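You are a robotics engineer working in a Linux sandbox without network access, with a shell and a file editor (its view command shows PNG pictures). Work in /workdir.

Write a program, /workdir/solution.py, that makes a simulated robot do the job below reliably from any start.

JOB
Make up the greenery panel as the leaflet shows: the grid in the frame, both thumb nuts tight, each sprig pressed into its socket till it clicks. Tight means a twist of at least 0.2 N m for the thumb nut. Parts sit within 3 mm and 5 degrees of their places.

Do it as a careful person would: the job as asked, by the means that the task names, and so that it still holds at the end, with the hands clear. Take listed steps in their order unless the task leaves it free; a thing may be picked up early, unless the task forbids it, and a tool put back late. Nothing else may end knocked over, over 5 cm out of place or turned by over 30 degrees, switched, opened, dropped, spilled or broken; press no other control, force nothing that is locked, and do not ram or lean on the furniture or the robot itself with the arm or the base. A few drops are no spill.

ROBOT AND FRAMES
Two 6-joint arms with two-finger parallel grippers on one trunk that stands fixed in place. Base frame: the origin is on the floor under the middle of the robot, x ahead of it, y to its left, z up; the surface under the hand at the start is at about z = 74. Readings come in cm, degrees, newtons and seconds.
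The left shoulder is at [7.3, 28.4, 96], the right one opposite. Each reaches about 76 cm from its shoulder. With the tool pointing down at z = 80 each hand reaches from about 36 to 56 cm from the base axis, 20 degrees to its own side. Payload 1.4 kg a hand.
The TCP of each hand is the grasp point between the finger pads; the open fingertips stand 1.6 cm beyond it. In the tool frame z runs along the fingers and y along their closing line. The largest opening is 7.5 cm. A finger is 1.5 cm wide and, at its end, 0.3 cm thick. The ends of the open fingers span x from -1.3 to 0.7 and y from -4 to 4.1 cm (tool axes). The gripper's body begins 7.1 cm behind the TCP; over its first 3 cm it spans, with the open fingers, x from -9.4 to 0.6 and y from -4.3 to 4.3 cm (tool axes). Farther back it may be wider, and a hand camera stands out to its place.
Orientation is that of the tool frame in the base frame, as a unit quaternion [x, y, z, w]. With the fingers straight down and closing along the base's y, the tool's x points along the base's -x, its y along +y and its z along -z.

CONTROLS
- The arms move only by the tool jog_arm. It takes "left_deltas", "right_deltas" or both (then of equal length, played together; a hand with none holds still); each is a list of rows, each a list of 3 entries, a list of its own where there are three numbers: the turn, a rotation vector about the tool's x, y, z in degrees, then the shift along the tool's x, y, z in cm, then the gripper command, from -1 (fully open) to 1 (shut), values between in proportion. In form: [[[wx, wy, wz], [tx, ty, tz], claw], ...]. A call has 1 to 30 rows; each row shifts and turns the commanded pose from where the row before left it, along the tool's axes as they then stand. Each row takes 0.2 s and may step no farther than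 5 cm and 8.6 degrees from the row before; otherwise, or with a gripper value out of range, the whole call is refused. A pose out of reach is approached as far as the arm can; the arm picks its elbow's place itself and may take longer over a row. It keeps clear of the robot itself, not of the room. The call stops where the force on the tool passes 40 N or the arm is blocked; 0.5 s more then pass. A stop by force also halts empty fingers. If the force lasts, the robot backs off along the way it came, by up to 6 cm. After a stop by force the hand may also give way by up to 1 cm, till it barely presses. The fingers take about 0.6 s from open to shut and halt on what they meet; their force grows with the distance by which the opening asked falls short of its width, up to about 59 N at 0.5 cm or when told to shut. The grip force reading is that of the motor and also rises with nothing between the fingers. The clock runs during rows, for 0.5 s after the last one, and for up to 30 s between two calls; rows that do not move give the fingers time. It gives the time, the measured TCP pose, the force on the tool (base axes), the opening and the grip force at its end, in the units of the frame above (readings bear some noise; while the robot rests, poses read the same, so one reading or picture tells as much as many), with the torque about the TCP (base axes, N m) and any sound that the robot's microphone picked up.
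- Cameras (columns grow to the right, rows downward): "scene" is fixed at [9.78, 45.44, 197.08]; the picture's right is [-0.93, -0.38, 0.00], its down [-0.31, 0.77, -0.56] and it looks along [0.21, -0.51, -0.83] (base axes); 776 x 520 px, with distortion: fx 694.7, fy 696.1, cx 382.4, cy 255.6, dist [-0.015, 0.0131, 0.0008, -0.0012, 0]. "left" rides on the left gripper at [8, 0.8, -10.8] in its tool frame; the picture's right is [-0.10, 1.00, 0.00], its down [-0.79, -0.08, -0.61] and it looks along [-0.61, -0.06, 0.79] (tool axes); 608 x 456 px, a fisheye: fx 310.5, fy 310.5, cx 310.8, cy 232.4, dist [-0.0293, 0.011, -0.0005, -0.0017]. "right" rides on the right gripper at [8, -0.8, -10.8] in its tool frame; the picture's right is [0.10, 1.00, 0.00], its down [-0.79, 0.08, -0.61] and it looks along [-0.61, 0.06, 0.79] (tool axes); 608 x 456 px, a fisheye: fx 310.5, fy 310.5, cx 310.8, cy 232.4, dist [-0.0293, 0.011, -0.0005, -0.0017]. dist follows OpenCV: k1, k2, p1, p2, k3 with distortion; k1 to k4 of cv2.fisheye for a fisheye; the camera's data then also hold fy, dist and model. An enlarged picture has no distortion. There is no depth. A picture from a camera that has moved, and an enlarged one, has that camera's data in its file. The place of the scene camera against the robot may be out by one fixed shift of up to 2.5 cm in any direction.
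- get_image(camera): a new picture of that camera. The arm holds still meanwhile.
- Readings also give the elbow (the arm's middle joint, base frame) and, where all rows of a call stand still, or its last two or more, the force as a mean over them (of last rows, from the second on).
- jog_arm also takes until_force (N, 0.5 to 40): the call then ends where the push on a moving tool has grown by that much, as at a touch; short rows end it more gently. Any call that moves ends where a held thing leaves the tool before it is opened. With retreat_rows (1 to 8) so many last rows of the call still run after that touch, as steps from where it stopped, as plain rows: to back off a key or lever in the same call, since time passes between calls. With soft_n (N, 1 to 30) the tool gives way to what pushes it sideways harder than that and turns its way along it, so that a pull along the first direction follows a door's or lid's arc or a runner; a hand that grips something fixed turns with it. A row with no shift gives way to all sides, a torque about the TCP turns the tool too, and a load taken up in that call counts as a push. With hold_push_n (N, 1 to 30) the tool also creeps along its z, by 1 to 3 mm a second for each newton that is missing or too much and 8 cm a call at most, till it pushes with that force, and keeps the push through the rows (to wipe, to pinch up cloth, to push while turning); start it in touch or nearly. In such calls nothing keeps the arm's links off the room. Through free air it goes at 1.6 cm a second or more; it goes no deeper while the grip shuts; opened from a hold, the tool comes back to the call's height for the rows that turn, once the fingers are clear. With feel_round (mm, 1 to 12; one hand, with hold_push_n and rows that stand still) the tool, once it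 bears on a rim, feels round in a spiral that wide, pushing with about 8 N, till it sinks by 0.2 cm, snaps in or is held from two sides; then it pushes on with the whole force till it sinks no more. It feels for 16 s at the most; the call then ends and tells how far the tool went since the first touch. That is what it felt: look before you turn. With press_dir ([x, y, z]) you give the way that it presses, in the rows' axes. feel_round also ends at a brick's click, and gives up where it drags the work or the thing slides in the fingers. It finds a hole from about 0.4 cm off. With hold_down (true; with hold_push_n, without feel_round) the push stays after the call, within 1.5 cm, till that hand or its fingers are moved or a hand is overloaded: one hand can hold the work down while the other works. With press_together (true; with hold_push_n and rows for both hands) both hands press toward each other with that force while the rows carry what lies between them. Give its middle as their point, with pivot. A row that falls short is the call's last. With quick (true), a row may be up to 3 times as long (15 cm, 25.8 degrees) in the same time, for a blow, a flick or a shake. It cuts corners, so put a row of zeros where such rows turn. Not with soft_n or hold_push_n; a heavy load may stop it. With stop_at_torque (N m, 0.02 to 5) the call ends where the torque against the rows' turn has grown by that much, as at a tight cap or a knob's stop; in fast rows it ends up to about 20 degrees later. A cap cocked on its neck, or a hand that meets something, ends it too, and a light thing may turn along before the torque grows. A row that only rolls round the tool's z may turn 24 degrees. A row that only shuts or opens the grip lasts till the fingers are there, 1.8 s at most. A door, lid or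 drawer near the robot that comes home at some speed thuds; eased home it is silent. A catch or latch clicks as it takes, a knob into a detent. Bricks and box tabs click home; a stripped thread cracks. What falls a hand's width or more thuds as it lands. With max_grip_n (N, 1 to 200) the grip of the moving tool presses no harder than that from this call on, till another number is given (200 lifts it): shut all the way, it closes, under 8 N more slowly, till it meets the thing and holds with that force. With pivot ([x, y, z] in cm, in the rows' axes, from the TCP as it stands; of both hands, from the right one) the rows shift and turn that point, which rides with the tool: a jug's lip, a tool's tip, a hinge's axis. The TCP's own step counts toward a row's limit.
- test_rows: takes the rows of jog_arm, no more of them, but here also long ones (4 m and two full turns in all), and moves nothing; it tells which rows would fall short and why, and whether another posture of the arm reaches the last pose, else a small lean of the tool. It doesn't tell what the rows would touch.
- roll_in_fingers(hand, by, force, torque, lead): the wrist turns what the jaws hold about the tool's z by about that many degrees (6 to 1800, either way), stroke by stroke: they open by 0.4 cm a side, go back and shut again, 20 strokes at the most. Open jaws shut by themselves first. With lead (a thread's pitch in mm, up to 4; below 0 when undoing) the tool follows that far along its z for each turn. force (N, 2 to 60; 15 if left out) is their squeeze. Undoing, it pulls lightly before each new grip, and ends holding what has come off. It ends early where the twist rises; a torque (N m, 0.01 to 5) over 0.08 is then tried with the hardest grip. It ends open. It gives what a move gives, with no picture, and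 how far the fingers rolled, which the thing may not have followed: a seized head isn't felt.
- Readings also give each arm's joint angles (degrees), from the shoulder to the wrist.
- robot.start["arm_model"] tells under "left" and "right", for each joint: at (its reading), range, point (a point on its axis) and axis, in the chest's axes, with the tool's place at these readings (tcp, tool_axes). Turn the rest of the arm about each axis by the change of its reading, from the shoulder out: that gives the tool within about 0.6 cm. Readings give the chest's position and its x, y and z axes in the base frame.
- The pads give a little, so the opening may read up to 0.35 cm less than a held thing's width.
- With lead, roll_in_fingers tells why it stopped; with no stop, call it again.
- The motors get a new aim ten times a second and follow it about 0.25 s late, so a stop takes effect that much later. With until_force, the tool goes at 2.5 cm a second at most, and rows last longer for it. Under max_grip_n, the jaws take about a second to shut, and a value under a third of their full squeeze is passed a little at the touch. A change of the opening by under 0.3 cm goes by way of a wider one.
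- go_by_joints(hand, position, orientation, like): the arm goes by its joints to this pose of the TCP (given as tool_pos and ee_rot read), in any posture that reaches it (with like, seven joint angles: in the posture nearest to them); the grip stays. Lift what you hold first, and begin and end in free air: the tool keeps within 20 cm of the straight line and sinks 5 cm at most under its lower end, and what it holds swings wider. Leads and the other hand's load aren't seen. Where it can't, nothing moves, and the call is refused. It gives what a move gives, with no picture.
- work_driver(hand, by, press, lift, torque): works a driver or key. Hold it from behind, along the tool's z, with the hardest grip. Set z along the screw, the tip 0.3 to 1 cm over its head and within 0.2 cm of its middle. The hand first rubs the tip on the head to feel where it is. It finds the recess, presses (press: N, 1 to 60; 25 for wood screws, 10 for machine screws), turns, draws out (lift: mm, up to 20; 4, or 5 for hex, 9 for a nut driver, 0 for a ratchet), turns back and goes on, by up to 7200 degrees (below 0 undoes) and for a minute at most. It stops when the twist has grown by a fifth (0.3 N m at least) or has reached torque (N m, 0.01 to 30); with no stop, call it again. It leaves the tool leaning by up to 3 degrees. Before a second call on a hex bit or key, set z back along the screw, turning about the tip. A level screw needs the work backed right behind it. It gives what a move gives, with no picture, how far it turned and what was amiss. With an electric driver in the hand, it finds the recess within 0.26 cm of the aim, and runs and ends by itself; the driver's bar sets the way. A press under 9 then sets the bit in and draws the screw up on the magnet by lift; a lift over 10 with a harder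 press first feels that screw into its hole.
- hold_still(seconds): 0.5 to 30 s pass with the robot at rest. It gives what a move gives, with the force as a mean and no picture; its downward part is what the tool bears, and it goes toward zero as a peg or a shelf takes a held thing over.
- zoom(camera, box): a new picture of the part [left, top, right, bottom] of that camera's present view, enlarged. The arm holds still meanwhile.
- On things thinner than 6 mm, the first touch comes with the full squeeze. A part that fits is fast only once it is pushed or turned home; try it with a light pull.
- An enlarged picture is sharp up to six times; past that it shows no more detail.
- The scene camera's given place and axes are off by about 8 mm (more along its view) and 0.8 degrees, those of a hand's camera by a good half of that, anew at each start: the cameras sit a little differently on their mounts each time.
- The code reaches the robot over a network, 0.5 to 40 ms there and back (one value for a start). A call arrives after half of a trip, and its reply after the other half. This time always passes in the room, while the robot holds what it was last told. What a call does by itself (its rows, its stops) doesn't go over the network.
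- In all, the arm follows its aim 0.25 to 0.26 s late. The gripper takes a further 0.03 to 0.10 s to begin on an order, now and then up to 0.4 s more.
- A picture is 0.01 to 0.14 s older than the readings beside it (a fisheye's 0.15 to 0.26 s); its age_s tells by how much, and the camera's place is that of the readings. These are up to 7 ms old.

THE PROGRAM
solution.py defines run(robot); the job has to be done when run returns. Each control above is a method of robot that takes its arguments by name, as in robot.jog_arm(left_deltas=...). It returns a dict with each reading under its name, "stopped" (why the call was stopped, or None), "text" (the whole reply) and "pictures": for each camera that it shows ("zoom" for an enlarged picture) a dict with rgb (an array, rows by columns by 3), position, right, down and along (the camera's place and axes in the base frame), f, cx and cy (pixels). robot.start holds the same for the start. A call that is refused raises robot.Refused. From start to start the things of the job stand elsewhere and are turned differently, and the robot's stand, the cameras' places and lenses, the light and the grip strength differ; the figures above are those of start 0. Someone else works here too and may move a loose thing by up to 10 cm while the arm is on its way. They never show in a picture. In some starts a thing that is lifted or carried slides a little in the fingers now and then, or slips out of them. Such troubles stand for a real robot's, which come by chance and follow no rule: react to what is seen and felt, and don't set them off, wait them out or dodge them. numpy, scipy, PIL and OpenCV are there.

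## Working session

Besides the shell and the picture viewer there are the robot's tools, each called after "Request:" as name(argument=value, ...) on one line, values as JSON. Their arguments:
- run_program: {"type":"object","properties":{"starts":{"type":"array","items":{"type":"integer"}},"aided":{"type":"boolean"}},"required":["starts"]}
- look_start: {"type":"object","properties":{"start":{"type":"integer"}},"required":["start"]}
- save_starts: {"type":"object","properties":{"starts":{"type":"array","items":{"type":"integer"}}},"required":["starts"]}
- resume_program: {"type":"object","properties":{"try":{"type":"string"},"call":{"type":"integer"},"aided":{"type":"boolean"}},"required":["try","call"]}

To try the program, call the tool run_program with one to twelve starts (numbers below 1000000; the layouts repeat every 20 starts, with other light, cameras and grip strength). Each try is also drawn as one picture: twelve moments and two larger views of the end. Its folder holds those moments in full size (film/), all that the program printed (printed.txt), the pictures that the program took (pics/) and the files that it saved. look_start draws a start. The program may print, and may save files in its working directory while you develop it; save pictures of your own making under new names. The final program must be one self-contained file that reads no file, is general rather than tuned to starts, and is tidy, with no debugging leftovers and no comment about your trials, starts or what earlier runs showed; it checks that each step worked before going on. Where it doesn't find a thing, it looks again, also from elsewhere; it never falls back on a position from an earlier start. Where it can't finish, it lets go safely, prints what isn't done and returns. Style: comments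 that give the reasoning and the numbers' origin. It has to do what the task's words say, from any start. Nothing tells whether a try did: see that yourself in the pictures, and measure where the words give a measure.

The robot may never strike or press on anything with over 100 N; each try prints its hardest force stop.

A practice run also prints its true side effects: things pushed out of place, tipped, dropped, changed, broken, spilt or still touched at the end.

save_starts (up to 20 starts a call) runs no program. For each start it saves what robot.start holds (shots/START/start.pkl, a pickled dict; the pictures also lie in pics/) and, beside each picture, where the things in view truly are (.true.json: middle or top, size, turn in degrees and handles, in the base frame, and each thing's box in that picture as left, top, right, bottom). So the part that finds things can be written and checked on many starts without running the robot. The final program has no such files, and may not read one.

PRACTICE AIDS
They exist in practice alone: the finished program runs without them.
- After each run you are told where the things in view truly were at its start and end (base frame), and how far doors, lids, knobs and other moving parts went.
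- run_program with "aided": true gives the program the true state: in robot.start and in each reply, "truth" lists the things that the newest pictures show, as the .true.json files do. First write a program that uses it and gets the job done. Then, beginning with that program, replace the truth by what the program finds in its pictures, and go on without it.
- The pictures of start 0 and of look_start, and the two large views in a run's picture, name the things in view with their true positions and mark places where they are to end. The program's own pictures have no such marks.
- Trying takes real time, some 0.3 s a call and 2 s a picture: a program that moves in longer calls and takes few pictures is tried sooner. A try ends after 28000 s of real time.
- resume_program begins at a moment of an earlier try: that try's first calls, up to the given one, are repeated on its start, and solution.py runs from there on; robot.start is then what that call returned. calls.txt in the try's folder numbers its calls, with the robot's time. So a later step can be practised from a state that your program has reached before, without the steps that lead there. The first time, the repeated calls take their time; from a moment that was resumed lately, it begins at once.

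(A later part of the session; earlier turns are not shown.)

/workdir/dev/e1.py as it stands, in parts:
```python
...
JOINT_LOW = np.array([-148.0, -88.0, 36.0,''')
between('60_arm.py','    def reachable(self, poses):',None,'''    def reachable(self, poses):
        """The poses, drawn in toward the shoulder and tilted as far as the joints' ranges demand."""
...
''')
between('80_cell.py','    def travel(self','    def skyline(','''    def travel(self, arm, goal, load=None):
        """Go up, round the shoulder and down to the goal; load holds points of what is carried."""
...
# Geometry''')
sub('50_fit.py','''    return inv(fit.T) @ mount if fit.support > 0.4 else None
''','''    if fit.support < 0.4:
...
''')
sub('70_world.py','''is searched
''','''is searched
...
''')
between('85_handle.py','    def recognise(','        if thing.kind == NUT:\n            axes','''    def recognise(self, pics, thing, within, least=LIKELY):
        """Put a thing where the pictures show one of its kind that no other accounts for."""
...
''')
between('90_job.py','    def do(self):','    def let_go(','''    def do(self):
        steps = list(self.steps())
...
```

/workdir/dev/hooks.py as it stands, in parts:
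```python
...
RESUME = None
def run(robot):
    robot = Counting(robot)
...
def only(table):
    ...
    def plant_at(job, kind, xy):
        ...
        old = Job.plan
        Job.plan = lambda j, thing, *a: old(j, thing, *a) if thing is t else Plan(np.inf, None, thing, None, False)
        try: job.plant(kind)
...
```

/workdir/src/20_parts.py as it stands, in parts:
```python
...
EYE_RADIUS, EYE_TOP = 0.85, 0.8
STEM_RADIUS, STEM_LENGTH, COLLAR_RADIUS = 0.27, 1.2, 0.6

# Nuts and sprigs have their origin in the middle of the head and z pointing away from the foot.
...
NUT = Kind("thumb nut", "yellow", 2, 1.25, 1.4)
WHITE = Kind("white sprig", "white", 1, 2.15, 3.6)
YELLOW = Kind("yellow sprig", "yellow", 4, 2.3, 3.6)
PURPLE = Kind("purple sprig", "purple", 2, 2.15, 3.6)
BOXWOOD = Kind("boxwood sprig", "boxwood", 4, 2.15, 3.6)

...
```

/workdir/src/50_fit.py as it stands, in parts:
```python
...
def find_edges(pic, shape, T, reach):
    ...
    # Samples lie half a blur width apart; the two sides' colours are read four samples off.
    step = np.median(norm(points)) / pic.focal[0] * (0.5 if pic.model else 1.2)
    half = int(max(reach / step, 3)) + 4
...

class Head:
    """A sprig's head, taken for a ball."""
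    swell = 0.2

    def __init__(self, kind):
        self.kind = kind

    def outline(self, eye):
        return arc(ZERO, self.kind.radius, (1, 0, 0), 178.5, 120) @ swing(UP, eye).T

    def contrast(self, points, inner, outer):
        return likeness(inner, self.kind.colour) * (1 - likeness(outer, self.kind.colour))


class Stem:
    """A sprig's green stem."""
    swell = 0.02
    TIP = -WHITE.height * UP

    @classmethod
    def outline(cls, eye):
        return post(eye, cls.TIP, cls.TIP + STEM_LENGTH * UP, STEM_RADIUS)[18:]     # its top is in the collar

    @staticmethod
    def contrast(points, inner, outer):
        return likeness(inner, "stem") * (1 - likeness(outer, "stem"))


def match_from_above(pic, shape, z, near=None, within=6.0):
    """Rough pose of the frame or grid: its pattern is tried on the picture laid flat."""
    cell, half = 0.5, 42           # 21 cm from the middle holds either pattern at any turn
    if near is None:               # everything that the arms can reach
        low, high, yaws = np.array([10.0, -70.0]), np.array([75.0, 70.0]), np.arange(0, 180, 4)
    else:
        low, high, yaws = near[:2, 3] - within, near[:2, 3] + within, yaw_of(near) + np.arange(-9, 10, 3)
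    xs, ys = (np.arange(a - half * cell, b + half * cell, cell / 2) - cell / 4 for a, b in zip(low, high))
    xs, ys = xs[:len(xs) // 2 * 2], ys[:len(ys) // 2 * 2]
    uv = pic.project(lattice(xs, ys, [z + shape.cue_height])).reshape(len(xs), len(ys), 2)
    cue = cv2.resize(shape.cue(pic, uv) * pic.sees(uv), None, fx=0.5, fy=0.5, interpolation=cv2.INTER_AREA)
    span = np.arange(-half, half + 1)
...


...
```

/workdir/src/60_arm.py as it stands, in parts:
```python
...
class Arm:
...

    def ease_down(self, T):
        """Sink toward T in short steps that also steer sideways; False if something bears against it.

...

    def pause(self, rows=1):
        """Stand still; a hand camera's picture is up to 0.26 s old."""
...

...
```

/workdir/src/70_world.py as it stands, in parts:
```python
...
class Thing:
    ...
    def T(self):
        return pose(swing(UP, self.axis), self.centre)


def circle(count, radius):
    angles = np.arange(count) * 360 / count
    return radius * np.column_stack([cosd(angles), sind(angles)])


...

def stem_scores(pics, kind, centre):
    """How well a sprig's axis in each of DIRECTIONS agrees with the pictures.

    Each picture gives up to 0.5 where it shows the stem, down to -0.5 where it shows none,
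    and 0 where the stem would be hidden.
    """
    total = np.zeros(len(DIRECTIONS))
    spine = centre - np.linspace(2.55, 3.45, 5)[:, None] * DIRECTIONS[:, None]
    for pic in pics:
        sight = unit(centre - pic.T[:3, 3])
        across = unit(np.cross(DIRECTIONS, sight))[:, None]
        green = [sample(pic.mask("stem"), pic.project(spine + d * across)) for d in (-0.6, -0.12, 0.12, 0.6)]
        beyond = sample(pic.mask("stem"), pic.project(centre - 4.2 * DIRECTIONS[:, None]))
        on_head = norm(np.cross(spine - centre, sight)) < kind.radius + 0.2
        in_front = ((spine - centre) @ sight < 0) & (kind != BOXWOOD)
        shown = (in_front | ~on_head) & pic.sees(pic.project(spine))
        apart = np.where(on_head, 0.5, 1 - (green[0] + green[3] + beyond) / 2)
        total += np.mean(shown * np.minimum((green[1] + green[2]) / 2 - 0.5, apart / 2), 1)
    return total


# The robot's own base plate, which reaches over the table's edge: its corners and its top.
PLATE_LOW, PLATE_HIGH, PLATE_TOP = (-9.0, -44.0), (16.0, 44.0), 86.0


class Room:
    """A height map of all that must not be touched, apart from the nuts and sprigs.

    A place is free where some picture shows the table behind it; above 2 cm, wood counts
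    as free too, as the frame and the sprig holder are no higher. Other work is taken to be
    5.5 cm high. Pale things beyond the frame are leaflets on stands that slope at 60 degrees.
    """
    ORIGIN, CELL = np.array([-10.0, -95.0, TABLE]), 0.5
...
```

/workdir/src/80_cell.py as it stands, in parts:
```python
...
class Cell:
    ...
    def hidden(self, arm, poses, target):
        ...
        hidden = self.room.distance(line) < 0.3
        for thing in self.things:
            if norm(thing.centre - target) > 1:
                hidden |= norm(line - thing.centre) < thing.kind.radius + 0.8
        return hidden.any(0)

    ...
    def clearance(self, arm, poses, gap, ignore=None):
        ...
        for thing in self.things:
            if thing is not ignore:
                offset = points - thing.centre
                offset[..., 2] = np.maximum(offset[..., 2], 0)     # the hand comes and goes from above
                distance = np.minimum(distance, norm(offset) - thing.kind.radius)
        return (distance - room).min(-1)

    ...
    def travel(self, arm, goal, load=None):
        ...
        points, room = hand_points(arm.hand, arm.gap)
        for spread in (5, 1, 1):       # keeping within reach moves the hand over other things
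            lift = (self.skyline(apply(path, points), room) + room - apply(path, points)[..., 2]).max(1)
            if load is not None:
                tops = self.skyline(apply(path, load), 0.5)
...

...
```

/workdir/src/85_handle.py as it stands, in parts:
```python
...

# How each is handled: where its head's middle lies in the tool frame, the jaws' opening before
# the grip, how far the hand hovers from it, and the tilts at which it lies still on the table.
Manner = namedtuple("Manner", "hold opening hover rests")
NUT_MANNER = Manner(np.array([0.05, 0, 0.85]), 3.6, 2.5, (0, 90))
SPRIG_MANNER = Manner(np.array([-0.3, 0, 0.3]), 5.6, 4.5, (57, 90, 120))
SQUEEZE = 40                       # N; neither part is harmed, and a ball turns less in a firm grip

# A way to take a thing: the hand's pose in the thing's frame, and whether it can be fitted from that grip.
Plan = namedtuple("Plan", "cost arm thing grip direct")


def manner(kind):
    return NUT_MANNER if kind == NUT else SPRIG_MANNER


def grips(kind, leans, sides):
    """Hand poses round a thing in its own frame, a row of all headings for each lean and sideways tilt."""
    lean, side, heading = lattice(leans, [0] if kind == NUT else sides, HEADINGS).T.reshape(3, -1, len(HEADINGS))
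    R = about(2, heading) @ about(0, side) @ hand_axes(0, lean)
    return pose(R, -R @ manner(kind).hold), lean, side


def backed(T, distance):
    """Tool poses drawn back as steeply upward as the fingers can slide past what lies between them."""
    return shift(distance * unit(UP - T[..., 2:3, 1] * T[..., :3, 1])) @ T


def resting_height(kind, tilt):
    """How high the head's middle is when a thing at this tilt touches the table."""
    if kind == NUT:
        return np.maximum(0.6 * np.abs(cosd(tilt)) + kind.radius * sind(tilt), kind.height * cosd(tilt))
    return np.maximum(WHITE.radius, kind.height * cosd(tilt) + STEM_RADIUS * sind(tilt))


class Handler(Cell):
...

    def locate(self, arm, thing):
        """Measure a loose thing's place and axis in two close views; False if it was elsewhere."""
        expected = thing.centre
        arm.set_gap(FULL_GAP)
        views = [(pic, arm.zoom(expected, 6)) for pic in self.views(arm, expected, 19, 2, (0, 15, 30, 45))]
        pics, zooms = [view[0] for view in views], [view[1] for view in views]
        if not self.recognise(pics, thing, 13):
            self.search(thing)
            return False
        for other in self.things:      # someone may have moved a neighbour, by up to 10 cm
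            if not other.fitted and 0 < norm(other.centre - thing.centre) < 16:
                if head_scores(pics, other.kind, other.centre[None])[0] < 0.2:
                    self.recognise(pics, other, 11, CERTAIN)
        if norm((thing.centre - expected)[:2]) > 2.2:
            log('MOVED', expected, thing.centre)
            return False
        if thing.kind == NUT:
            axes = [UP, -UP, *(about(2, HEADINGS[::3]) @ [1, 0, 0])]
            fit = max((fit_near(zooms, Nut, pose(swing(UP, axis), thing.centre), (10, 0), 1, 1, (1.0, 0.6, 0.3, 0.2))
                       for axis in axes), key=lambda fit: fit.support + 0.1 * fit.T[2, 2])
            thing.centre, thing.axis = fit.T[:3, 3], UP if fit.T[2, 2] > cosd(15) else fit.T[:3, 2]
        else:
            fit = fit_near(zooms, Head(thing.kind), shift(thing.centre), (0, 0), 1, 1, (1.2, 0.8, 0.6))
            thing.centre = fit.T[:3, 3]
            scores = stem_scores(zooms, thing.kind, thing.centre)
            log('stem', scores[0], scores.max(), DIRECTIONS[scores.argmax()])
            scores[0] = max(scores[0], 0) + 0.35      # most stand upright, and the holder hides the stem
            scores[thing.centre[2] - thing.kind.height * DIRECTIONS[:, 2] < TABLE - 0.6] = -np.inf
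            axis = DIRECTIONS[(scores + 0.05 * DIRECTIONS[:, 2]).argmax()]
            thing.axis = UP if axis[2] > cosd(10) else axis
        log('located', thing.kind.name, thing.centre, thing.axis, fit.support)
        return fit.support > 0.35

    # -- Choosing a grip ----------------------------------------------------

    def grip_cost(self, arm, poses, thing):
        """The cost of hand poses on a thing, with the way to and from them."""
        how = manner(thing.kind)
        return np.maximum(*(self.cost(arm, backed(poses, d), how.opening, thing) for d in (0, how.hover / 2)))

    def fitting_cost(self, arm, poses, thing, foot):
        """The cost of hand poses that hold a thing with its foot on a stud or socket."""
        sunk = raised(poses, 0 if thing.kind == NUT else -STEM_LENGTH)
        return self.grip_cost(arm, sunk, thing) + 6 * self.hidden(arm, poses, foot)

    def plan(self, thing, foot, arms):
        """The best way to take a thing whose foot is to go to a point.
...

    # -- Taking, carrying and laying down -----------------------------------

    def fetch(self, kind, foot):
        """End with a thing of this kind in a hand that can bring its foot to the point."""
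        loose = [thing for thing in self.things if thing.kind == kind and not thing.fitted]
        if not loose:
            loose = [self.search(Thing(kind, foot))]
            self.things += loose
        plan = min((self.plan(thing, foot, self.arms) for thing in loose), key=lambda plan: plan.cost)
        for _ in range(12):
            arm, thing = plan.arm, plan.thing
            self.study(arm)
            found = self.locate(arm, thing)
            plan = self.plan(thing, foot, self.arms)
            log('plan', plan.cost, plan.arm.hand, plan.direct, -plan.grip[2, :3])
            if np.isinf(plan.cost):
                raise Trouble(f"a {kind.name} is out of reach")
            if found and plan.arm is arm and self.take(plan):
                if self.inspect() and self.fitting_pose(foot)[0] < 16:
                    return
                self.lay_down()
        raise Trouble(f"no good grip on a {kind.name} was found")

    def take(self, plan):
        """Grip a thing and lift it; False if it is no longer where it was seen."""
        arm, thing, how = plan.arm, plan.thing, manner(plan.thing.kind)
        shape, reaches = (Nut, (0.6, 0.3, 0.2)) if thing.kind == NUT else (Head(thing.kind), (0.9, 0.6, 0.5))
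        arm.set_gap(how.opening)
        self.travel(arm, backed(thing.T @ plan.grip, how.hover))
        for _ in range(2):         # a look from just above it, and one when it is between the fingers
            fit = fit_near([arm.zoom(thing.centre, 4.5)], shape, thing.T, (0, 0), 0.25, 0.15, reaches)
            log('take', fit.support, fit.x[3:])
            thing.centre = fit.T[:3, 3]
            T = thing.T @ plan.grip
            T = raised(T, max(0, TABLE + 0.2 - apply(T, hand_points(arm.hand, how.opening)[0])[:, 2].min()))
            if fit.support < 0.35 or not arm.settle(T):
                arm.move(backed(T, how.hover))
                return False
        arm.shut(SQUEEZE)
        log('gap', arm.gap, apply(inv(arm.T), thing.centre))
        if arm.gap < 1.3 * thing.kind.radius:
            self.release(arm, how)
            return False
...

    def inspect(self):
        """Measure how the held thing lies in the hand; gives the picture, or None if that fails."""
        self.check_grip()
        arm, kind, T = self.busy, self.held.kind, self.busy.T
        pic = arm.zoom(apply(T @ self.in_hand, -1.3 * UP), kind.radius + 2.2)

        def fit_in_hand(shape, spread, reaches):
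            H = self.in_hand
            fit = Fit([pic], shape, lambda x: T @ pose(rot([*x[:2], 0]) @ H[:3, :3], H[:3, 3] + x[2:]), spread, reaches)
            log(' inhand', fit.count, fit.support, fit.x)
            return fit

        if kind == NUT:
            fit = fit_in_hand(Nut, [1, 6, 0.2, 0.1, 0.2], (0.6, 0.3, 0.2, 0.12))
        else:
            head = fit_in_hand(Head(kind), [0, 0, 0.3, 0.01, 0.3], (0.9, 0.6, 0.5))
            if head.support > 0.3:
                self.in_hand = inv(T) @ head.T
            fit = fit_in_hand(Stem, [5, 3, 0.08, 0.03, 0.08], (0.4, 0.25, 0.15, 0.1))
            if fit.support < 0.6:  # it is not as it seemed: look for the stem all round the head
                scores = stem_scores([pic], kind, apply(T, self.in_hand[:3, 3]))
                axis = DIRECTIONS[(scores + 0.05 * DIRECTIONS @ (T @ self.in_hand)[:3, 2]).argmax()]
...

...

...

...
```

```bash
cd /workdir/dev; cat > e2.py <<'E'
from ed import *
sub('20_parts.py','STEM_RADIUS, STEM_LENGTH, COLLAR_RADIUS = 0.27, 1.2, 0.6\n',
'''STEM_RADIUS, STEM_LENGTH = 0.28, 1.2
COLLAR_RADIUS, COLLAR_LENGTH = 0.63, 1.0
SPRIG_HEIGHT = 3.85                # from the stem's tip to the middle of the head
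FLATNESS = np.array([1, 1, 0.83])  # a head is a flattened ball
''','1, 2.15, 3.6)','1, 2.17, SPRIG_HEIGHT)','4, 2.3, 3.6)','4, 2.35, SPRIG_HEIGHT)','2, 2.15, 3.6)','2, 2.17, SPRIG_HEIGHT)','4, 2.15, 3.6)','4, 2.25, SPRIG_HEIGHT)')
sub('50_fit.py','np.median(norm(points)) /','np.median(norm(np.vstack([points, T[:3, 3]]))) /')
between('50_fit.py','class Head:','def match_from_above','''class Head:
    """A sprig's head, apart from where the stem stands out from it."""
    swell = 0.2

    def __init__(self, kind):
        self.kind = kind

    def outline(self, eye):
        ball = arc(ZERO, self.kind.radius, (1, 0, 0), 178.5, 120) @ swing(UP, eye / FLATNESS).T
        return ball[ball[:, 2, 2] > -0.85] * FLATNESS

    def contrast(self, points, inner, outer):
        return likeness(inner, self.kind.colour) * (1 - likeness(outer, self.kind.colour))


class Stem(Head):
    """A sprig's green stem and collar, as far as they show. Both have a chamfer of about 0.08 cm."""
    swell = 0.02
    TIP, SHOULDER = -SPRIG_HEIGHT * UP, (STEM_LENGTH - SPRIG_HEIGHT) * UP

    def outline(self, eye):
        outward = (eye - self.TIP) * np.sign(eye[2] - self.TIP[2])
        stem = np.concatenate([arc(self.TIP, STEM_RADIUS - 0.07, outward, 70, 9),
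                               flanks(eye, self.TIP + 0.1 * UP, self.SHOULDER - 0.1 * UP, STEM_RADIUS, 0.1)])
        rim = arc(self.SHOULDER, COLLAR_RADIUS - 0.1, outward, 75, 21)
        collar = flanks(eye, self.SHOULDER + 0.15 * UP, self.SHOULDER + (COLLAR_LENGTH - 0.1) * UP, COLLAR_RADIUS, 0.1)
        sight = stem[:, None, 0] - self.SHOULDER + np.linspace(-2, 2, 41)[:, None] * unit(eye - self.TIP)
        on_collar = (norm(sight[..., :2]) < COLLAR_RADIUS) & (sight[..., 2] > 0.03)
        rows = np.concatenate([stem[~on_collar.any(1)], rim[:5], rim[-5:], collar])
        return rows[self.shows(rows[:, 0], eye)]

    def shows(self, points, eye):
        """Whether points are neither behind the head nor, if that is green too, in front of it."""
        points, sight = points / FLATNESS, unit((eye - points) / FLATNESS)
        in_front = (np.sum(points * sight, -1) > 0) & (self.kind != BOXWOOD)
        return in_front | (norm(np.cross(points, sight)) > self.kind.radius + 0.2)


''')
between('70_world.py','def stem_scores(','# The robot\'s own base plate','''def stem_scores(pics, kind, centre):
    """How well a sprig's axis in each of DIRECTIONS agrees with the pictures.

    Each picture gives up to 0.5 where it shows the stem, down to -0.5 where it shows none,
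    and 0 where the stem would be hidden.
    """
    total, along = np.zeros(len(DIRECTIONS)), np.linspace(0.15, STEM_LENGTH - 0.15, 5)[:, None] - SPRIG_HEIGHT
    spine = centre + along * DIRECTIONS[:, None]
    for pic in pics:
        eye = pic.T[:3, 3] - centre
        across = np.cross(DIRECTIONS, eye)[:, None]
        green = [sample(pic.mask("stem"), pic.project(spine + d * unit(across))) for d in (-0.6, -0.12, 0.12, 0.6)]
        beyond = sample(pic.mask("stem"), pic.project(centre - (SPRIG_HEIGHT + 0.45) * DIRECTIONS[:, None]))
        own_eye = np.stack([norm(across), 0 * norm(across), DIRECTIONS[:, None] @ eye], -1)
        shown = Stem(kind).shows(along * UP, own_eye) & pic.sees(pic.project(spine))
        end_on = unit(own_eye)[..., 2] > cosd(40)     # then the collar lies behind it, as green as itself
        apart = np.where(end_on, 0.5, 1 - (green[0] + green[3] + beyond) / 2)
        total += np.mean(shown * np.minimum((green[1] + green[2]) / 2 - 0.5, apart / 2), 1)
    return total


def fit_stem(pics, kind, centre, scores):
    """The best of the fits that start from the most likely of DIRECTIONS, 12 degrees apart."""
    fits, scores = [], scores.copy()
    for _ in range(8):
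        axis = DIRECTIONS[scores.argmax()]
        scores[DIRECTIONS @ axis > cosd(12)] = -np.inf
        fits.append(fit_near(pics, Stem(kind), pose(swing(UP, axis), centre), (8, 0), 0.12, 0.12, (0.5, 0.3, 0.2, 0.12)))
    return max(fits, key=lambda fit: fit.count * fit.support)


''')
sub('80_cell.py','''            if thing is not ignore:
                offset = points - thing.centre
                offset[..., 2] = np.maximum(offset[..., 2], 0)     # the hand comes and goes from above
                distance = np.minimum(distance, norm(offset) - thing.kind.radius)
''','''            for centre, radius in thing.balls() if thing is not ignore else ():
                offset = points - centre
                offset[..., 2] = np.maximum(offset[..., 2], 0)     # the hand comes and goes from above
                distance = np.minimum(distance, norm(offset) - radius)
''','''        for thing in self.things:
            near = norm(points[..., :2] - thing.centre[:2]) < thing.kind.radius + room + 2
            tops = np.maximum(tops, near * (thing.centre[2] + max(thing.kind.radius, -thing.axis[2] * 3.6)))
''','''        for thing in self.things:
            for centre, radius in thing.balls():
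                tops = np.maximum(tops, (norm(points[..., :2] - centre[:2]) < radius + room + 2) * (centre[2] + radius))
''','''        for spread in (5, 1, 1):       # keeping within reach moves the hand over other things
            lift = (self.skyline(apply(path, points), room) + room - apply(path, points)[..., 2]).max(1)
''','''        for spread in (5, 1, 1, 1, 1):     # keeping within reach moves the hand over other things
            at = apply(path, points)
            lift = (np.maximum(self.skyline(at, room) - at[..., 2], -0.5 - self.room.distance(at)) + room).max(1)
''')
sub('70_world.py','''        return pose(swing(UP, self.axis), self.centre)
''','''        return pose(swing(UP, self.axis), self.centre)

    def balls(self):
        """Middles and radii of balls that hold it: the head, and the foot unless that is under it."""
        foot = [(self.centre - (self.kind.height - 0.7) * self.axis, 0.8)] if self.axis[2] < 0.9 else []
        return [(self.centre, self.kind.radius)] + foot
''')
between('85_handle.py','    def locate(','    # -- Choosing a grip','''    def locate(self, arm, thing):
        """Measure a loose thing's place and axis in close views; False if it was elsewhere."""
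        expected = thing.centre
        arm.set_gap(FULL_GAP)
        views = ((pic, arm.zoom(expected, 6)) for pic in self.views(arm, expected, 19, 4, (0, 15, 30, 45)))
        first = list(itertools.islice(views, 2))
        pics, zooms = [view[0] for view in first], [view[1] for view in first]
        if not self.recognise(pics, thing, 13):
            self.search(thing)
            return False
        for other in self.things:      # someone may have moved a neighbour, by up to 10 cm
            if not other.fitted and 0 < norm(other.centre - thing.centre) < 16:
                if head_scores(pics, other.kind, other.centre[None])[0] < 0.2:
                    self.recognise(pics, other, 11, CERTAIN)
        if norm((thing.centre - expected)[:2]) > 2.2:
            log('MOVED', expected, thing.centre)
            return False
        if thing.kind == NUT:
            fit = self.measure_nut(zooms, thing.centre)
        else:
            fit = self.measure_sprig(zooms, thing.kind, thing.centre)
            if fit.T[2, 2] < cosd(10):     # a fallen one's stem has to be seen from several sides
                fit = self.measure_sprig(zooms + [view[1] for view in views], thing.kind, fit.T[:3, 3])
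        thing.centre, thing.axis = fit.T[:3, 3], UP if fit.T[2, 2] > cosd(10) else fit.T[:3, 2]
        log('located', thing.kind.name, thing.centre, thing.axis, fit.support)
        return fit.support > 0.35

    @staticmethod
    def measure_nut(zooms, centre):
        axes = [UP, -UP, *(about(2, HEADINGS[::3]) @ [1, 0, 0])]
        return max((fit_near(zooms, Nut, pose(swing(UP, axis), centre), (10, 0), 1, 1, (1.0, 0.6, 0.3, 0.2))
                    for axis in axes), key=lambda fit: fit.support + 0.1 * fit.T[2, 2])

    @staticmethod
    def measure_sprig(zooms, kind, centre):
        head = fit_near(zooms, Head(kind), shift(centre), (0, 0), 1, 1, (1.2, 0.8, 0.6))
        centre = head.T[:3, 3]
        scores = stem_scores(zooms, kind, centre) + 0.05 * DIRECTIONS[:, 2]
        log('stem', scores[0], scores.max(), DIRECTIONS[scores.argmax()])
        scores[0] = max(scores[0], 0) + 0.35      # most stand upright, and the holder hides the stem
        scores[centre[2] - kind.height * DIRECTIONS[:, 2] < TABLE - 0.8] = -np.inf
        axis = DIRECTIONS[scores.argmax()]
        if axis[2] > cosd(10):
            return head
        head = fit_near(zooms, Head(kind), pose(swing(UP, axis), centre), (0, 0), 1, 1, (0.8, 0.6))
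        stem = fit_stem(zooms, kind, head.T[:3, 3], scores)
        log('stem fit', stem.count, stem.support, stem.T[:3, 2], stem.x[3:])
        return stem if stem.support > 0.4 and stem.count > 30 else head

''')
between('85_handle.py','    def fetch(','    def take(','''    def fetch(self, kind, foot):
        """End with a thing of this kind in a hand that can bring its foot to the point."""
        loose = [thing for thing in self.things if thing.kind == kind and not thing.fitted]
        if not loose:
            loose = [self.search(Thing(kind, foot))]
            self.things += loose
        plan = min((self.plan(thing, foot) for thing in loose), key=lambda plan: plan.cost)
        for _ in range(5):
            self.pick_up(plan, foot)
            if self.fitting_pose(foot)[0] < 12:
                return
            self.lay_down()
            plan = self.plan(plan.thing, foot)
        raise Trouble(f"no good grip on a {kind.name} was found")

    def pick_up(self, plan, foot):
        thing = plan.thing
        for _ in range(8):
            arm = plan.arm
            self.study(arm)
            found = self.locate(arm, thing)
            plan = self.plan(thing, foot)
            log('plan', plan.cost, plan.arm.hand, -plan.grip[2, :3])
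            if found and np.isinf(plan.cost):
                raise Trouble(f"a {thing.kind.name} is out of reach")
            neighbour = found and self.in_the_way(plan)
            if neighbour:
                log('ASIDE', neighbour.kind.name, neighbour.centre)
                self.pick_up(self.plan(neighbour, foot), foot)
                self.lay_down()
            elif found and plan.arm is arm and self.take(plan):
                self.inspect()
                return
        raise Trouble(f"a {thing.kind.name} could not be gripped")

    def in_the_way(self, plan):
        """A standing sprig that the hand or a lower thing would brush: toppled, it may roll off the table."""
        thing = plan.thing
        hand = apply(thing.T @ plan.grip, hand_points(plan.arm.hand, manner(thing.kind).opening)[0])
        for other in self.things:
            if not other.fitted and other.kind != NUT and other.centre[2] > max(thing.centre[2] + 0.8, TABLE + 3):
                gaps = [norm(centre - other.centre) - radius - 0.4 for centre, radius in thing.balls()]
                if min(*gaps, norm(hand - other.centre).min()) < other.kind.radius + 0.3:
                    return other
        return None

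''')
between('85_handle.py','    def plan(','    # -- Taking, carr','''    def plan(self, thing, foot):
        """The best way to take a thing whose foot is to go to a point.

        Where no grip suits both ends, one is chosen from which it can be laid down more handily.
        """
        how, goal, plans = manner(thing.kind), shift(foot + thing.kind.height * UP), []
        G = grips(thing.kind, how.leans, np.arange(-45, 50, 15))
        for arm in self.arms:
            cost = self.grip_cost(arm, thing.T @ G, thing) + self.hidden(arm, thing.T @ G, thing.centre)
            able = np.isfinite(cost.min(1))
            if able.any():
                cost[able] += self.fitting_cost(arm, goal @ G[able], thing, foot).min(1)[:, None]
                plans.append(Plan(cost.min(), arm, thing, G.reshape(-1, 4, 4)[cost.argmin()]))
        G = grips(thing.kind, np.arange(-150, 210, 12), (-30, -15, 0, 15, 30))
        for arm in self.arms if all(plan.cost > REGRIP for plan in plans) else ():
            cost = self.grip_cost(arm, thing.T @ G, thing) + awkwardness(thing.kind, G) / 4 + REGRIP
            plans.append(Plan(cost.min(), arm, thing, G.reshape(-1, 4, 4)[cost.argmin()]))
        return min(plans, key=lambda plan: (plan.cost + (plan.arm is not self.busy),
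                                            norm(thing.centre - shoulder(plan.arm.hand))))

''')
between('85_handle.py','# How each is handled','def backed(','''# How each is handled: where its head's middle lies in the tool frame, the jaws' opening before
# the grip, how far the hand hovers from it, the tilts at which it lies still on the table, and
# the hand's leans for fitting it. Only from 20 degrees on does the camera see a sprig's stem.
Manner = namedtuple("Manner", "hold opening hover rests leans best_lean")
NUT_MANNER = Manner(np.array([0.05, 0, 0.85]), 3.6, 2.5, (0, 90), range(-36, 50, 12), 12)
SPRIG_MANNER = Manner(np.array([-0.3, 0, 0.3]), 5.6, 4.5, (56, 90, 136), range(20, 70, 8), 28)
SQUEEZE = 40                       # N; neither part is harmed, and a ball turns less in a firm grip
REGRIP = 7                         # the cost of laying a thing down and taking it again

# A way to take a thing; grip is the hand's pose in the thing's frame.
Plan = namedtuple("Plan", "cost arm thing grip")


def manner(kind):
    return NUT_MANNER if kind == NUT else SPRIG_MANNER


def grips(kind, leans, sides):
    """Hand poses round a thing in its own frame, a row of all headings for each lean and sideways tilt."""
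    lean, side, heading = lattice(leans, [0] if kind == NUT else sides, HEADINGS).T.reshape(3, -1, len(HEADINGS))
    R = about(2, heading) @ about(0, side) @ hand_axes(0, lean)
    return pose(R, -R @ manner(kind).hold)


def lean_of(poses):
    return atan2d(-poses[..., 2, 0], -poses[..., 2, 2])


def awkwardness(kind, poses):
    """A cost for hand poses on an upright thing that stray from the best lean or tilt sideways."""
    return np.abs(lean_of(poses) - manner(kind).best_lean) / 16 + 5 * np.abs(poses[..., 2, 1])


''')
sub('85_handle.py','''        sunk = raised(poses, 0 if thing.kind == NUT else -STEM_LENGTH)
        return self.grip_cost(arm, sunk, thing) + 6 * self.hidden(arm, poses, foot)
''','''        sunk, leans = raised(poses, 0 if thing.kind == NUT else -STEM_LENGTH), manner(thing.kind).leans
        beyond = np.abs(lean_of(poses) - np.clip(lean_of(poses), leans[0] - 4, leans[-1] + 4))
        return self.grip_cost(arm, sunk, thing) + 6 * self.hidden(arm, poses, foot) + awkwardness(thing.kind, poses) + beyond
''')
between('85_handle.py','    def inspect(','    def upright(','''    def inspect(self):
        """Measure how the held thing lies in the hand, as it may have slid; gives the picture."""
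        self.check_grip()
        arm, kind, T = self.busy, self.held.kind, self.busy.T
        pic = arm.zoom(apply(T @ self.in_hand, -1.4 * UP), kind.radius + 2.3)

        def fit_in_hand(shape, spread, reaches, turn=0):
            H = pose(about(1, turn) @ self.in_hand[:3, :3], self.in_hand[:3, 3])
            fit = Fit([pic], shape, lambda x: T @ pose(rot([*x[:2], 0]) @ H[:3, :3], H[:3, 3] + x[2:]), spread, reaches)
            log(' inhand', fit.count, fit.support, fit.x)
            return fit

        if kind == NUT:
            fit = fit_in_hand(Nut, [1, 6, 0.2, 0.1, 0.2], (0.6, 0.3, 0.2, 0.12))
            others = (fit_in_hand(Nut, [1, 12, 0.4, 0.1, 0.4], (1.2, 0.6, 0.3, 0.2, 0.12), turn)
                      for turn in range(-45, 50, 15))
        else:
            head = fit_in_hand(Head(kind), [0, 0, 0.3, 0.01, 0.3], (0.9, 0.6, 0.5))
            if head.support > 0.3:
                self.in_hand = inv(T) @ head.T
            fit = fit_near([pic], Stem(kind), T @ self.in_hand, (4, 0), 0.08, 0.08, (0.4, 0.25, 0.15, 0.1))
            log(' instem', fit.count, fit.support, fit.x)
            centre = apply(T, self.in_hand[:3, 3])
            others = (fit_stem([pic], kind, centre, stem_scores([pic], kind, centre) + 0.1 * DIRECTIONS @ axis)
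                      for axis in [fit.T[:3, 2]])
        if fit.support < 0.6:      # it is not as it seemed: look for it all round
            other = max(others, key=lambda other: other.support)
            log(' OTHER', other.count, other.support, angle_between(other.T[:3, 2], fit.T[:3, 2]))
            if other.support > fit.support + 0.1 and other.count > fit.count:
                fit = other
        if fit.support > 0.4 and fit.count >= 12:
            self.in_hand = inv(T) @ fit.T
        return pic

''')
sub('85_handle.py','''            if not zoom:
                break
''','','arm.ease_down(raised(T, -0.65))','arm.ease_down(raised(T, -0.65), 6)')
between('85_handle.py','    def lay_down(',None,'''    def free_spots(self, arm):
        """Places on the table with room all round that are handy for the arm, 4 cm or more apart."""
        spots, space = self.room.cells[::4, ::4].reshape(-1, 3), self.room.elbow_room[::4, ::4].ravel()
        for other in self.things:
            space = np.minimum(space, norm(spots[:, :2] - other.centre[:2]) - other.kind.radius)
        merit = (np.minimum(space, 8) - np.maximum(np.abs(norm((spots - shoulder(arm.hand))[:, :2]) - 38) - 8, 0) / 3
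                 - norm(spots - self.grid.T[:3, 3]) / 30)
        for _ in range(5):
            best = merit.argmax()
            yield spots[best], space[best]
            merit[norm(spots - spots[best]) < 3.9] = -np.inf

    def lay_down(self):
        """Lay the held thing on a free part of the table, so that it is easy to take again.

        A sprig that rests on its stem can only roll round the tip, within 6.5 cm of that.
        """
        arm, thing, how = self.busy, self.held, manner(self.held.kind)
        on_panel = raised(self.grid.T, STUD_TOP + thing.kind.height) @ grips(thing.kind, [28], [0])
        handicaps = {taker: min(self.cost(taker, on_panel, how.opening).min(), 3) for taker in self.arms}
        turns, options = about(2, HEADINGS[::2]), []
        for (spot, space), tilt in itertools.product(self.free_spots(arm), how.rests):
            overhang = thing.kind.height * sind(tilt) if tilt < 90 else 0
            lying = pose(turns, spot) @ pose(about(1, tilt), [overhang, 0, resting_height(thing.kind, tilt)])
            poses = lying[:, None] @ pose(turns, ZERO) @ inv(self.in_hand)
            next_grips = lying @ grips(thing.kind, [max(28, tilt - 40)], [0])[0, len(HEADINGS) // 2]
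            again = np.min([self.grip_cost(taker, next_grips, thing) + more for taker, more in handicaps.items()], 0)
            cost = (self.grip_cost(arm, poses, thing) + tilt / 10 + 3 * np.abs(poses[..., 2, 1])
                    + np.minimum(again, 8)[:, None] + 2 * max(7 - space, 0))
            options.append((cost.min(), poses.reshape(-1, 4, 4)[cost.argmin()]))
        cost, T = min(options, key=lambda option: option[0])
        log('lay', cost, (T @ self.in_hand)[:3, 3], (T @ self.in_hand)[:3, 2])
        if np.isinf(cost):
            raise Trouble(f"there is no place to lay the {thing.kind.name} down")
        self.carry(raised(T, 0.8))
        arm.ease_down(raised(T, -0.7), 4)
        for play in (0.6, 2.6):        # the barely opened fingers first stop any rolling
            arm.set_gap(2 * thing.kind.radius + play)
        self.release(arm, how._replace(opening=arm.gap))


''')
between('60_arm.py','    def ease_down(','    def pause(','''    def ease_down(self, T, force):
        """Sink toward T in short steps that also steer sideways, till it is there, pushes with force or clicks.

        A step into something adds about 5 N, and at rest friction shows as up to 3 N. The hand
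        gives way to what pushes it sideways harder than that.
        """
        unloaded = np.clip(self.value("wrist_force")[2], -3, 3)
        for _ in range(18):
            off, push = (T - self.T)[:3, 3], np.array(self.value("wrist_force"))
            if off[2] > -0.05:
                return
            self.move_by([*(0.6 * off + 0.02 * (push - np.clip(push, -3, 3)))[:2], -0.16])
            if self.value("wrist_force")[2] - unloaded > force or "snap" in self.reply["text"]:
                return

''')
between('90_job.py','        home = self.upright(','def run(','''        home = raised(arm.T, socket[2] - STEM_LENGTH - apply(arm.T @ self.in_hand, Stem.TIP)[2])
        if "snap" not in arm.heard:
            arm.ease_down(raised(home, -0.6), 18)     # it clicks at about 7 N, more if the stem rubs
        log(' press', (arm.T - home)[:3, 3], arm.value('wrist_force'), arm.heard)
        if "snap" not in arm.heard:
            arm.move_by(2.5 * UP, 0.5)
            raise Trouble(f"the {kind.name} does not click")
        sprig.fitted = True
        self.release(arm, SPRIG_MANNER._replace(opening=5.2))


''')
sub('90_job.py','Manner(PINCH, 3.0, 4.0, (0,))','Manner(PINCH, 3.0, 4.0, (0,), range(0, 50, 10), 0)','HEADINGS, range(0, 50, 10)).T','HEADINGS, GRID_MANNER.leans).T')
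E
python3 e2.py; sed -i 's/Plan(np.inf, None, thing, None, False)/Plan(np.inf, None, thing, None)/; s/if thing is t else/if thing is t or thing.kind != kind else/' hooks.py; cd ..; dev/build.sh "only(FALLEN); STEP_CALLS=200"; cd dev; cat > t8.py <<'E'
from exp import *
sol.log=print
job,left,_=undump(rd((22,28))+'/cp1.pkl')
for run in ((22,28),(22,20)):
    for kind,c,a,z in locs(run):
        t=time.time(); f=job.measure_sprig([shot(run,n) for n in z[-2:]],kind,c); print('->',run,z,a,f.T[:3,2],round(time.time()-t,1))
ims=[]
for run,ns in (((22,28),(122,171,200,230,261)),((22,20),(125,156,189,192,220,256)),((22,23),(138,142,177)),((22,27),(142,167))):
    for n in ns:
        p=shot(run,n); job.busy=p.arm; p.arm.zoom=lambda *a:p; job.held=p.held; p.held.kind=KINDS[p.held.kind.name]; job.in_hand=p.H; print(run,n); job.inspect()
        print('   lean',lean_of(inv(p.H)).round(),lean_of(inv(job.in_hand)).round())
        T=p.arm.T@job.in_hand; ims.append(over(over(lab(p),p,Stem(p.held.kind),T),p,Head(p.held.kind),T))
mont(ims,'/workdir/view/a.png',6,320)
E
python3 t8.py | tr -s ' ' | cut -c1-110
```

```text
stem -0.15000000298023225 0.9419860580113723 [ 0.74 -0.07 -0.67]
stem fit 8 0.07547169811320754 [ 0.76 -0.1 -0.64] [-0.03 0.02 -0.01]
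-> (22, 28) [107, 112] [ 0.74 -0.07 -0.67] [ 0.74 -0.07 -0.67] 0.2
stem -0.23753092885017396 0.969851174905075 [0.54 0.82 0.17]
stem fit 14 0.14285714285714285 [ 0.25 0.83 -0.5 ] [ 0.01 0.02 -0.01]
-> (22, 28) [133, 137] [0.56 0.82 0.1 ] [0.54 0.82 0.17] 0.2
stem -0.25000001192092897 0.8982550311253394 [ 0.5 0.87 -0.03]
stem fit 5 0.7142857142857143 [-0.65 0.15 0.74] [-0.01 0.01 -0. ]
-> (22, 28) [156, 160] [0.5 0.87 0.03] [ 0.5 0.87 -0.03] 0.2
stem -0.45 0.5092591566379311 [-0.71 -0.55 0.44]
stem fit 9 0.1125 [-0.4 -0.8 -0.43] [-0.01 -0.04 -0.05]
-> (22, 28) [183, 188] [-0.78 -0.58 0.24] [-0.71 -0.55 0.44] 0.2
stem -0.45 0.5359669900169326 [-0.41 -0.56 0.72]
stem fit 8 0.09523809523809523 [-0.45 -0.59 -0.67] [-0. 0. 0.]
-> (22, 28) [211, 216] [-0.53 -0.64 0.56] [-0.41 -0.56 0.72] 0.2
stem -0.45 0.5383022221559489 [-0.3 -0.57 0.77]
stem fit 5 0.078125 [-0.6 -0.73 -0.32] [ 0.04 0. -0.01]
-> (22, 28) [241, 246] [-0.35 -0.6 0.72] [-0.3 -0.57 0.77] 0.2
stem -0.05000000149011612 0.9509026018148458 [-0.1 0.63 -0.77]
stem fit 7 0.7777777777777778 [-0.61 0.04 0.79] [-0.01 -0.01 0. ]
-> (22, 20) [112, 116] [-0.12 0.58 -0.81] [-0.1 0.63 -0.77] 0.2
stem -0.45 0.6667111027405586 [-0.5 0.87 -0.03]
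stem fit 13 0.13829787234042554 [-0.27 0.47 -0.84] [ 0.01 -0.02 -0.02]
-> (22, 20) [137, 141] [-0.51 0.84 -0.17] [-0.5 0.87 -0.03] 0.2
stem -0.45 0.7872706817222155 [0.64 0.46 0.62]
stem fit 10 0.9090909090909091 [ 0.11 -0.46 0.88] [-0.01 -0.02 0. ]
-> (22, 20) [175, 179] [0.69 0.46 0.56] [0.64 0.46 0.62] 0.2
stem -0.05000000149011612 0.5334565303179429 [-0.35 0.65 0.67]
stem fit 15 0.17045454545454544 [-0.51 0.64 -0.57] [ 0.01 -0.01 -0.02]
-> (22, 20) [204, 208] [-0.45 0.78 0.44] [-0.35 0.65 0.67] 0.2
stem -0.25000001192092897 0.49647678758980374 [-0.26 0.46 0.85]
stem fit 7 1.0 [-0.4 -0.02 0.92] [-0. -0. 0.]
-> (22, 20) [242, 246] [-0.25 0.53 0.81] [-0.26 0.46 0.85] 0.2
(22, 28) 122
 inhand 54 0.5934065934065934 [ 0. 0. -0.11 0. -0.14]
 instem 2 0.0625 [-1.92 0.79 0. 0. -0.02 0.01]
 OTHER 9 0.2727272727272727 33.43245392531289
 lean 126.0 126.0
(22, 28) 171
 inhand 53 0.9137931034482759 [0. 0. 0.01 0. 0.04]
 instem 0 0.0 [0. 0. 0. 0. 0. 0.]
 OTHER 14 0.3111111111111111 62.50766371616992
 lean 52.0 52.0
(22, 28) 200
 inhand 49 0.8448275862068966 [ 0. 0. -0.03 0. -0.04]
 instem 0 0.0 [0. 0. 0. 0. 0. 0.]
 OTHER 2 0.03773584905660377 40.25385161337948
 lean 52.0 52.0
(22, 28) 230
 inhand 53 0.9464285714285714 [ 0. 0. -0.07 -0. -0.05]
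 instem 0 0.0 [0. 0. 0. 0. 0. 0.]
 OTHER 3 0.058823529411764705 48.29388537078369
 lean 52.0 52.0
(22, 28) 261
 inhand 52 0.9122807017543859 [ 0. 0. -0.15 0. -0.11]
 instem 0 0.0 [0. 0. 0. 0. 0. 0.]
 OTHER 5 0.16129032258064516 104.59264807522587
 lean 52.0 52.0
(22, 20) 125
 inhand 37 0.6065573770491803 [0. 0. 0.15 0. 0.07]
 instem 2 0.06060606060606061 [-1.13 1.97 0. -0.02 -0.01 0.01]
 OTHER 12 0.9230769230769231 15.063282623177985
 lean -102.0 -88.0
(22, 20) 156
 inhand 42 0.6461538461538462 [ 0. 0. -0.11 -0. -0.07]
 instem 0 0.0 [ 0.31 -0.52 0. 0.01 0. 0. ]
 OTHER 4 0.07547169811320754 7.6214689028253275
 lean 78.0 78.0
(22, 20) 189
 inhand 28 0.5714285714285714 [ 0. 0. -0.12 -0. -0.12]
 instem 0 0.0 [0. 0. 0. 0. 0. 0.]
 OTHER 7 0.15555555555555556 66.63124381572447
 lean 44.0 44.0
(22, 20) 192
 inhand 18 0.36 [ 0. 0. -0.01 -0. -0.01]
 instem 0 0.0 [0. 0. 0. 0. 0. 0.]
 OTHER 6 0.14634146341463414 37.765404579520165
 lean 56.0 56.0
(22, 20) 220
 inhand 25 0.4166666666666667 [ 0. 0. -0.08 0. -0.11]
 instem 5 0.15151515151515152 [ 0.29 -0.92 0. 0.01 -0. 0. ]
 OTHER 7 0.6363636363636364 28.236265124423714
 lean 28.0 28.0
(22, 20) 256
 inhand 59 0.855072463768116 [ 0. 0. -0.23 0. -0.17]
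 instem 0 0.0 [0. 0. 0. 0. 0. 0.]
 OTHER 4 0.08888888888888889 83.45167604304707
 lean 28.0 28.0
(22, 23) 138
 inhand 53 0.7910447761194029 [0. 0. 0.02 0. 0.01]
 instem 0 0.0 [0. 0. 0. 0. 0. 0.]
 OTHER 2 0.0392156862745098 25.412401939438062
 lean 60.0 60.0
(22, 23) 142
 inhand 46 0.7076923076923077 [0. 0. 0.04 0. 0.01]
 instem 0 0.0 [0. 0. 0. 0. 0. 0.]
 OTHER 5 0.11627906976744186 57.56712671946213
 lean 62.0 62.0
(22, 23) 177
 inhand 70 0.9333333333333333 [ 0. 0. -0.02 0. -0.08]
 instem 0 0.0 [0. 0. 0. 0. 0. 0.]
 OTHER 4 0.09523809523809523 74.6569404421914
 lean 28.0 28.0
(22, 27) 142
 inhand 41 0.5616438356164384 [ 0. 0. 0.08 -0. 0.04]
 instem 5 0.29411764705882354 [-0.79 -0.44 0. -0. -0.01 0. ]
 OTHER 5 0.5555555555555556 6.264052258984515
 lean -90.0 -90.0
(22, 27) 167
 inhand 34 0.53125 [ 0. 0. -0.05 0. -0.1 ]
 instem 0 0.0 [0. 0. 0. 0. 0. 0.]
 OTHER 3 0.06382978723404255 77.55025741836754
 lean 28.0 28.0
```

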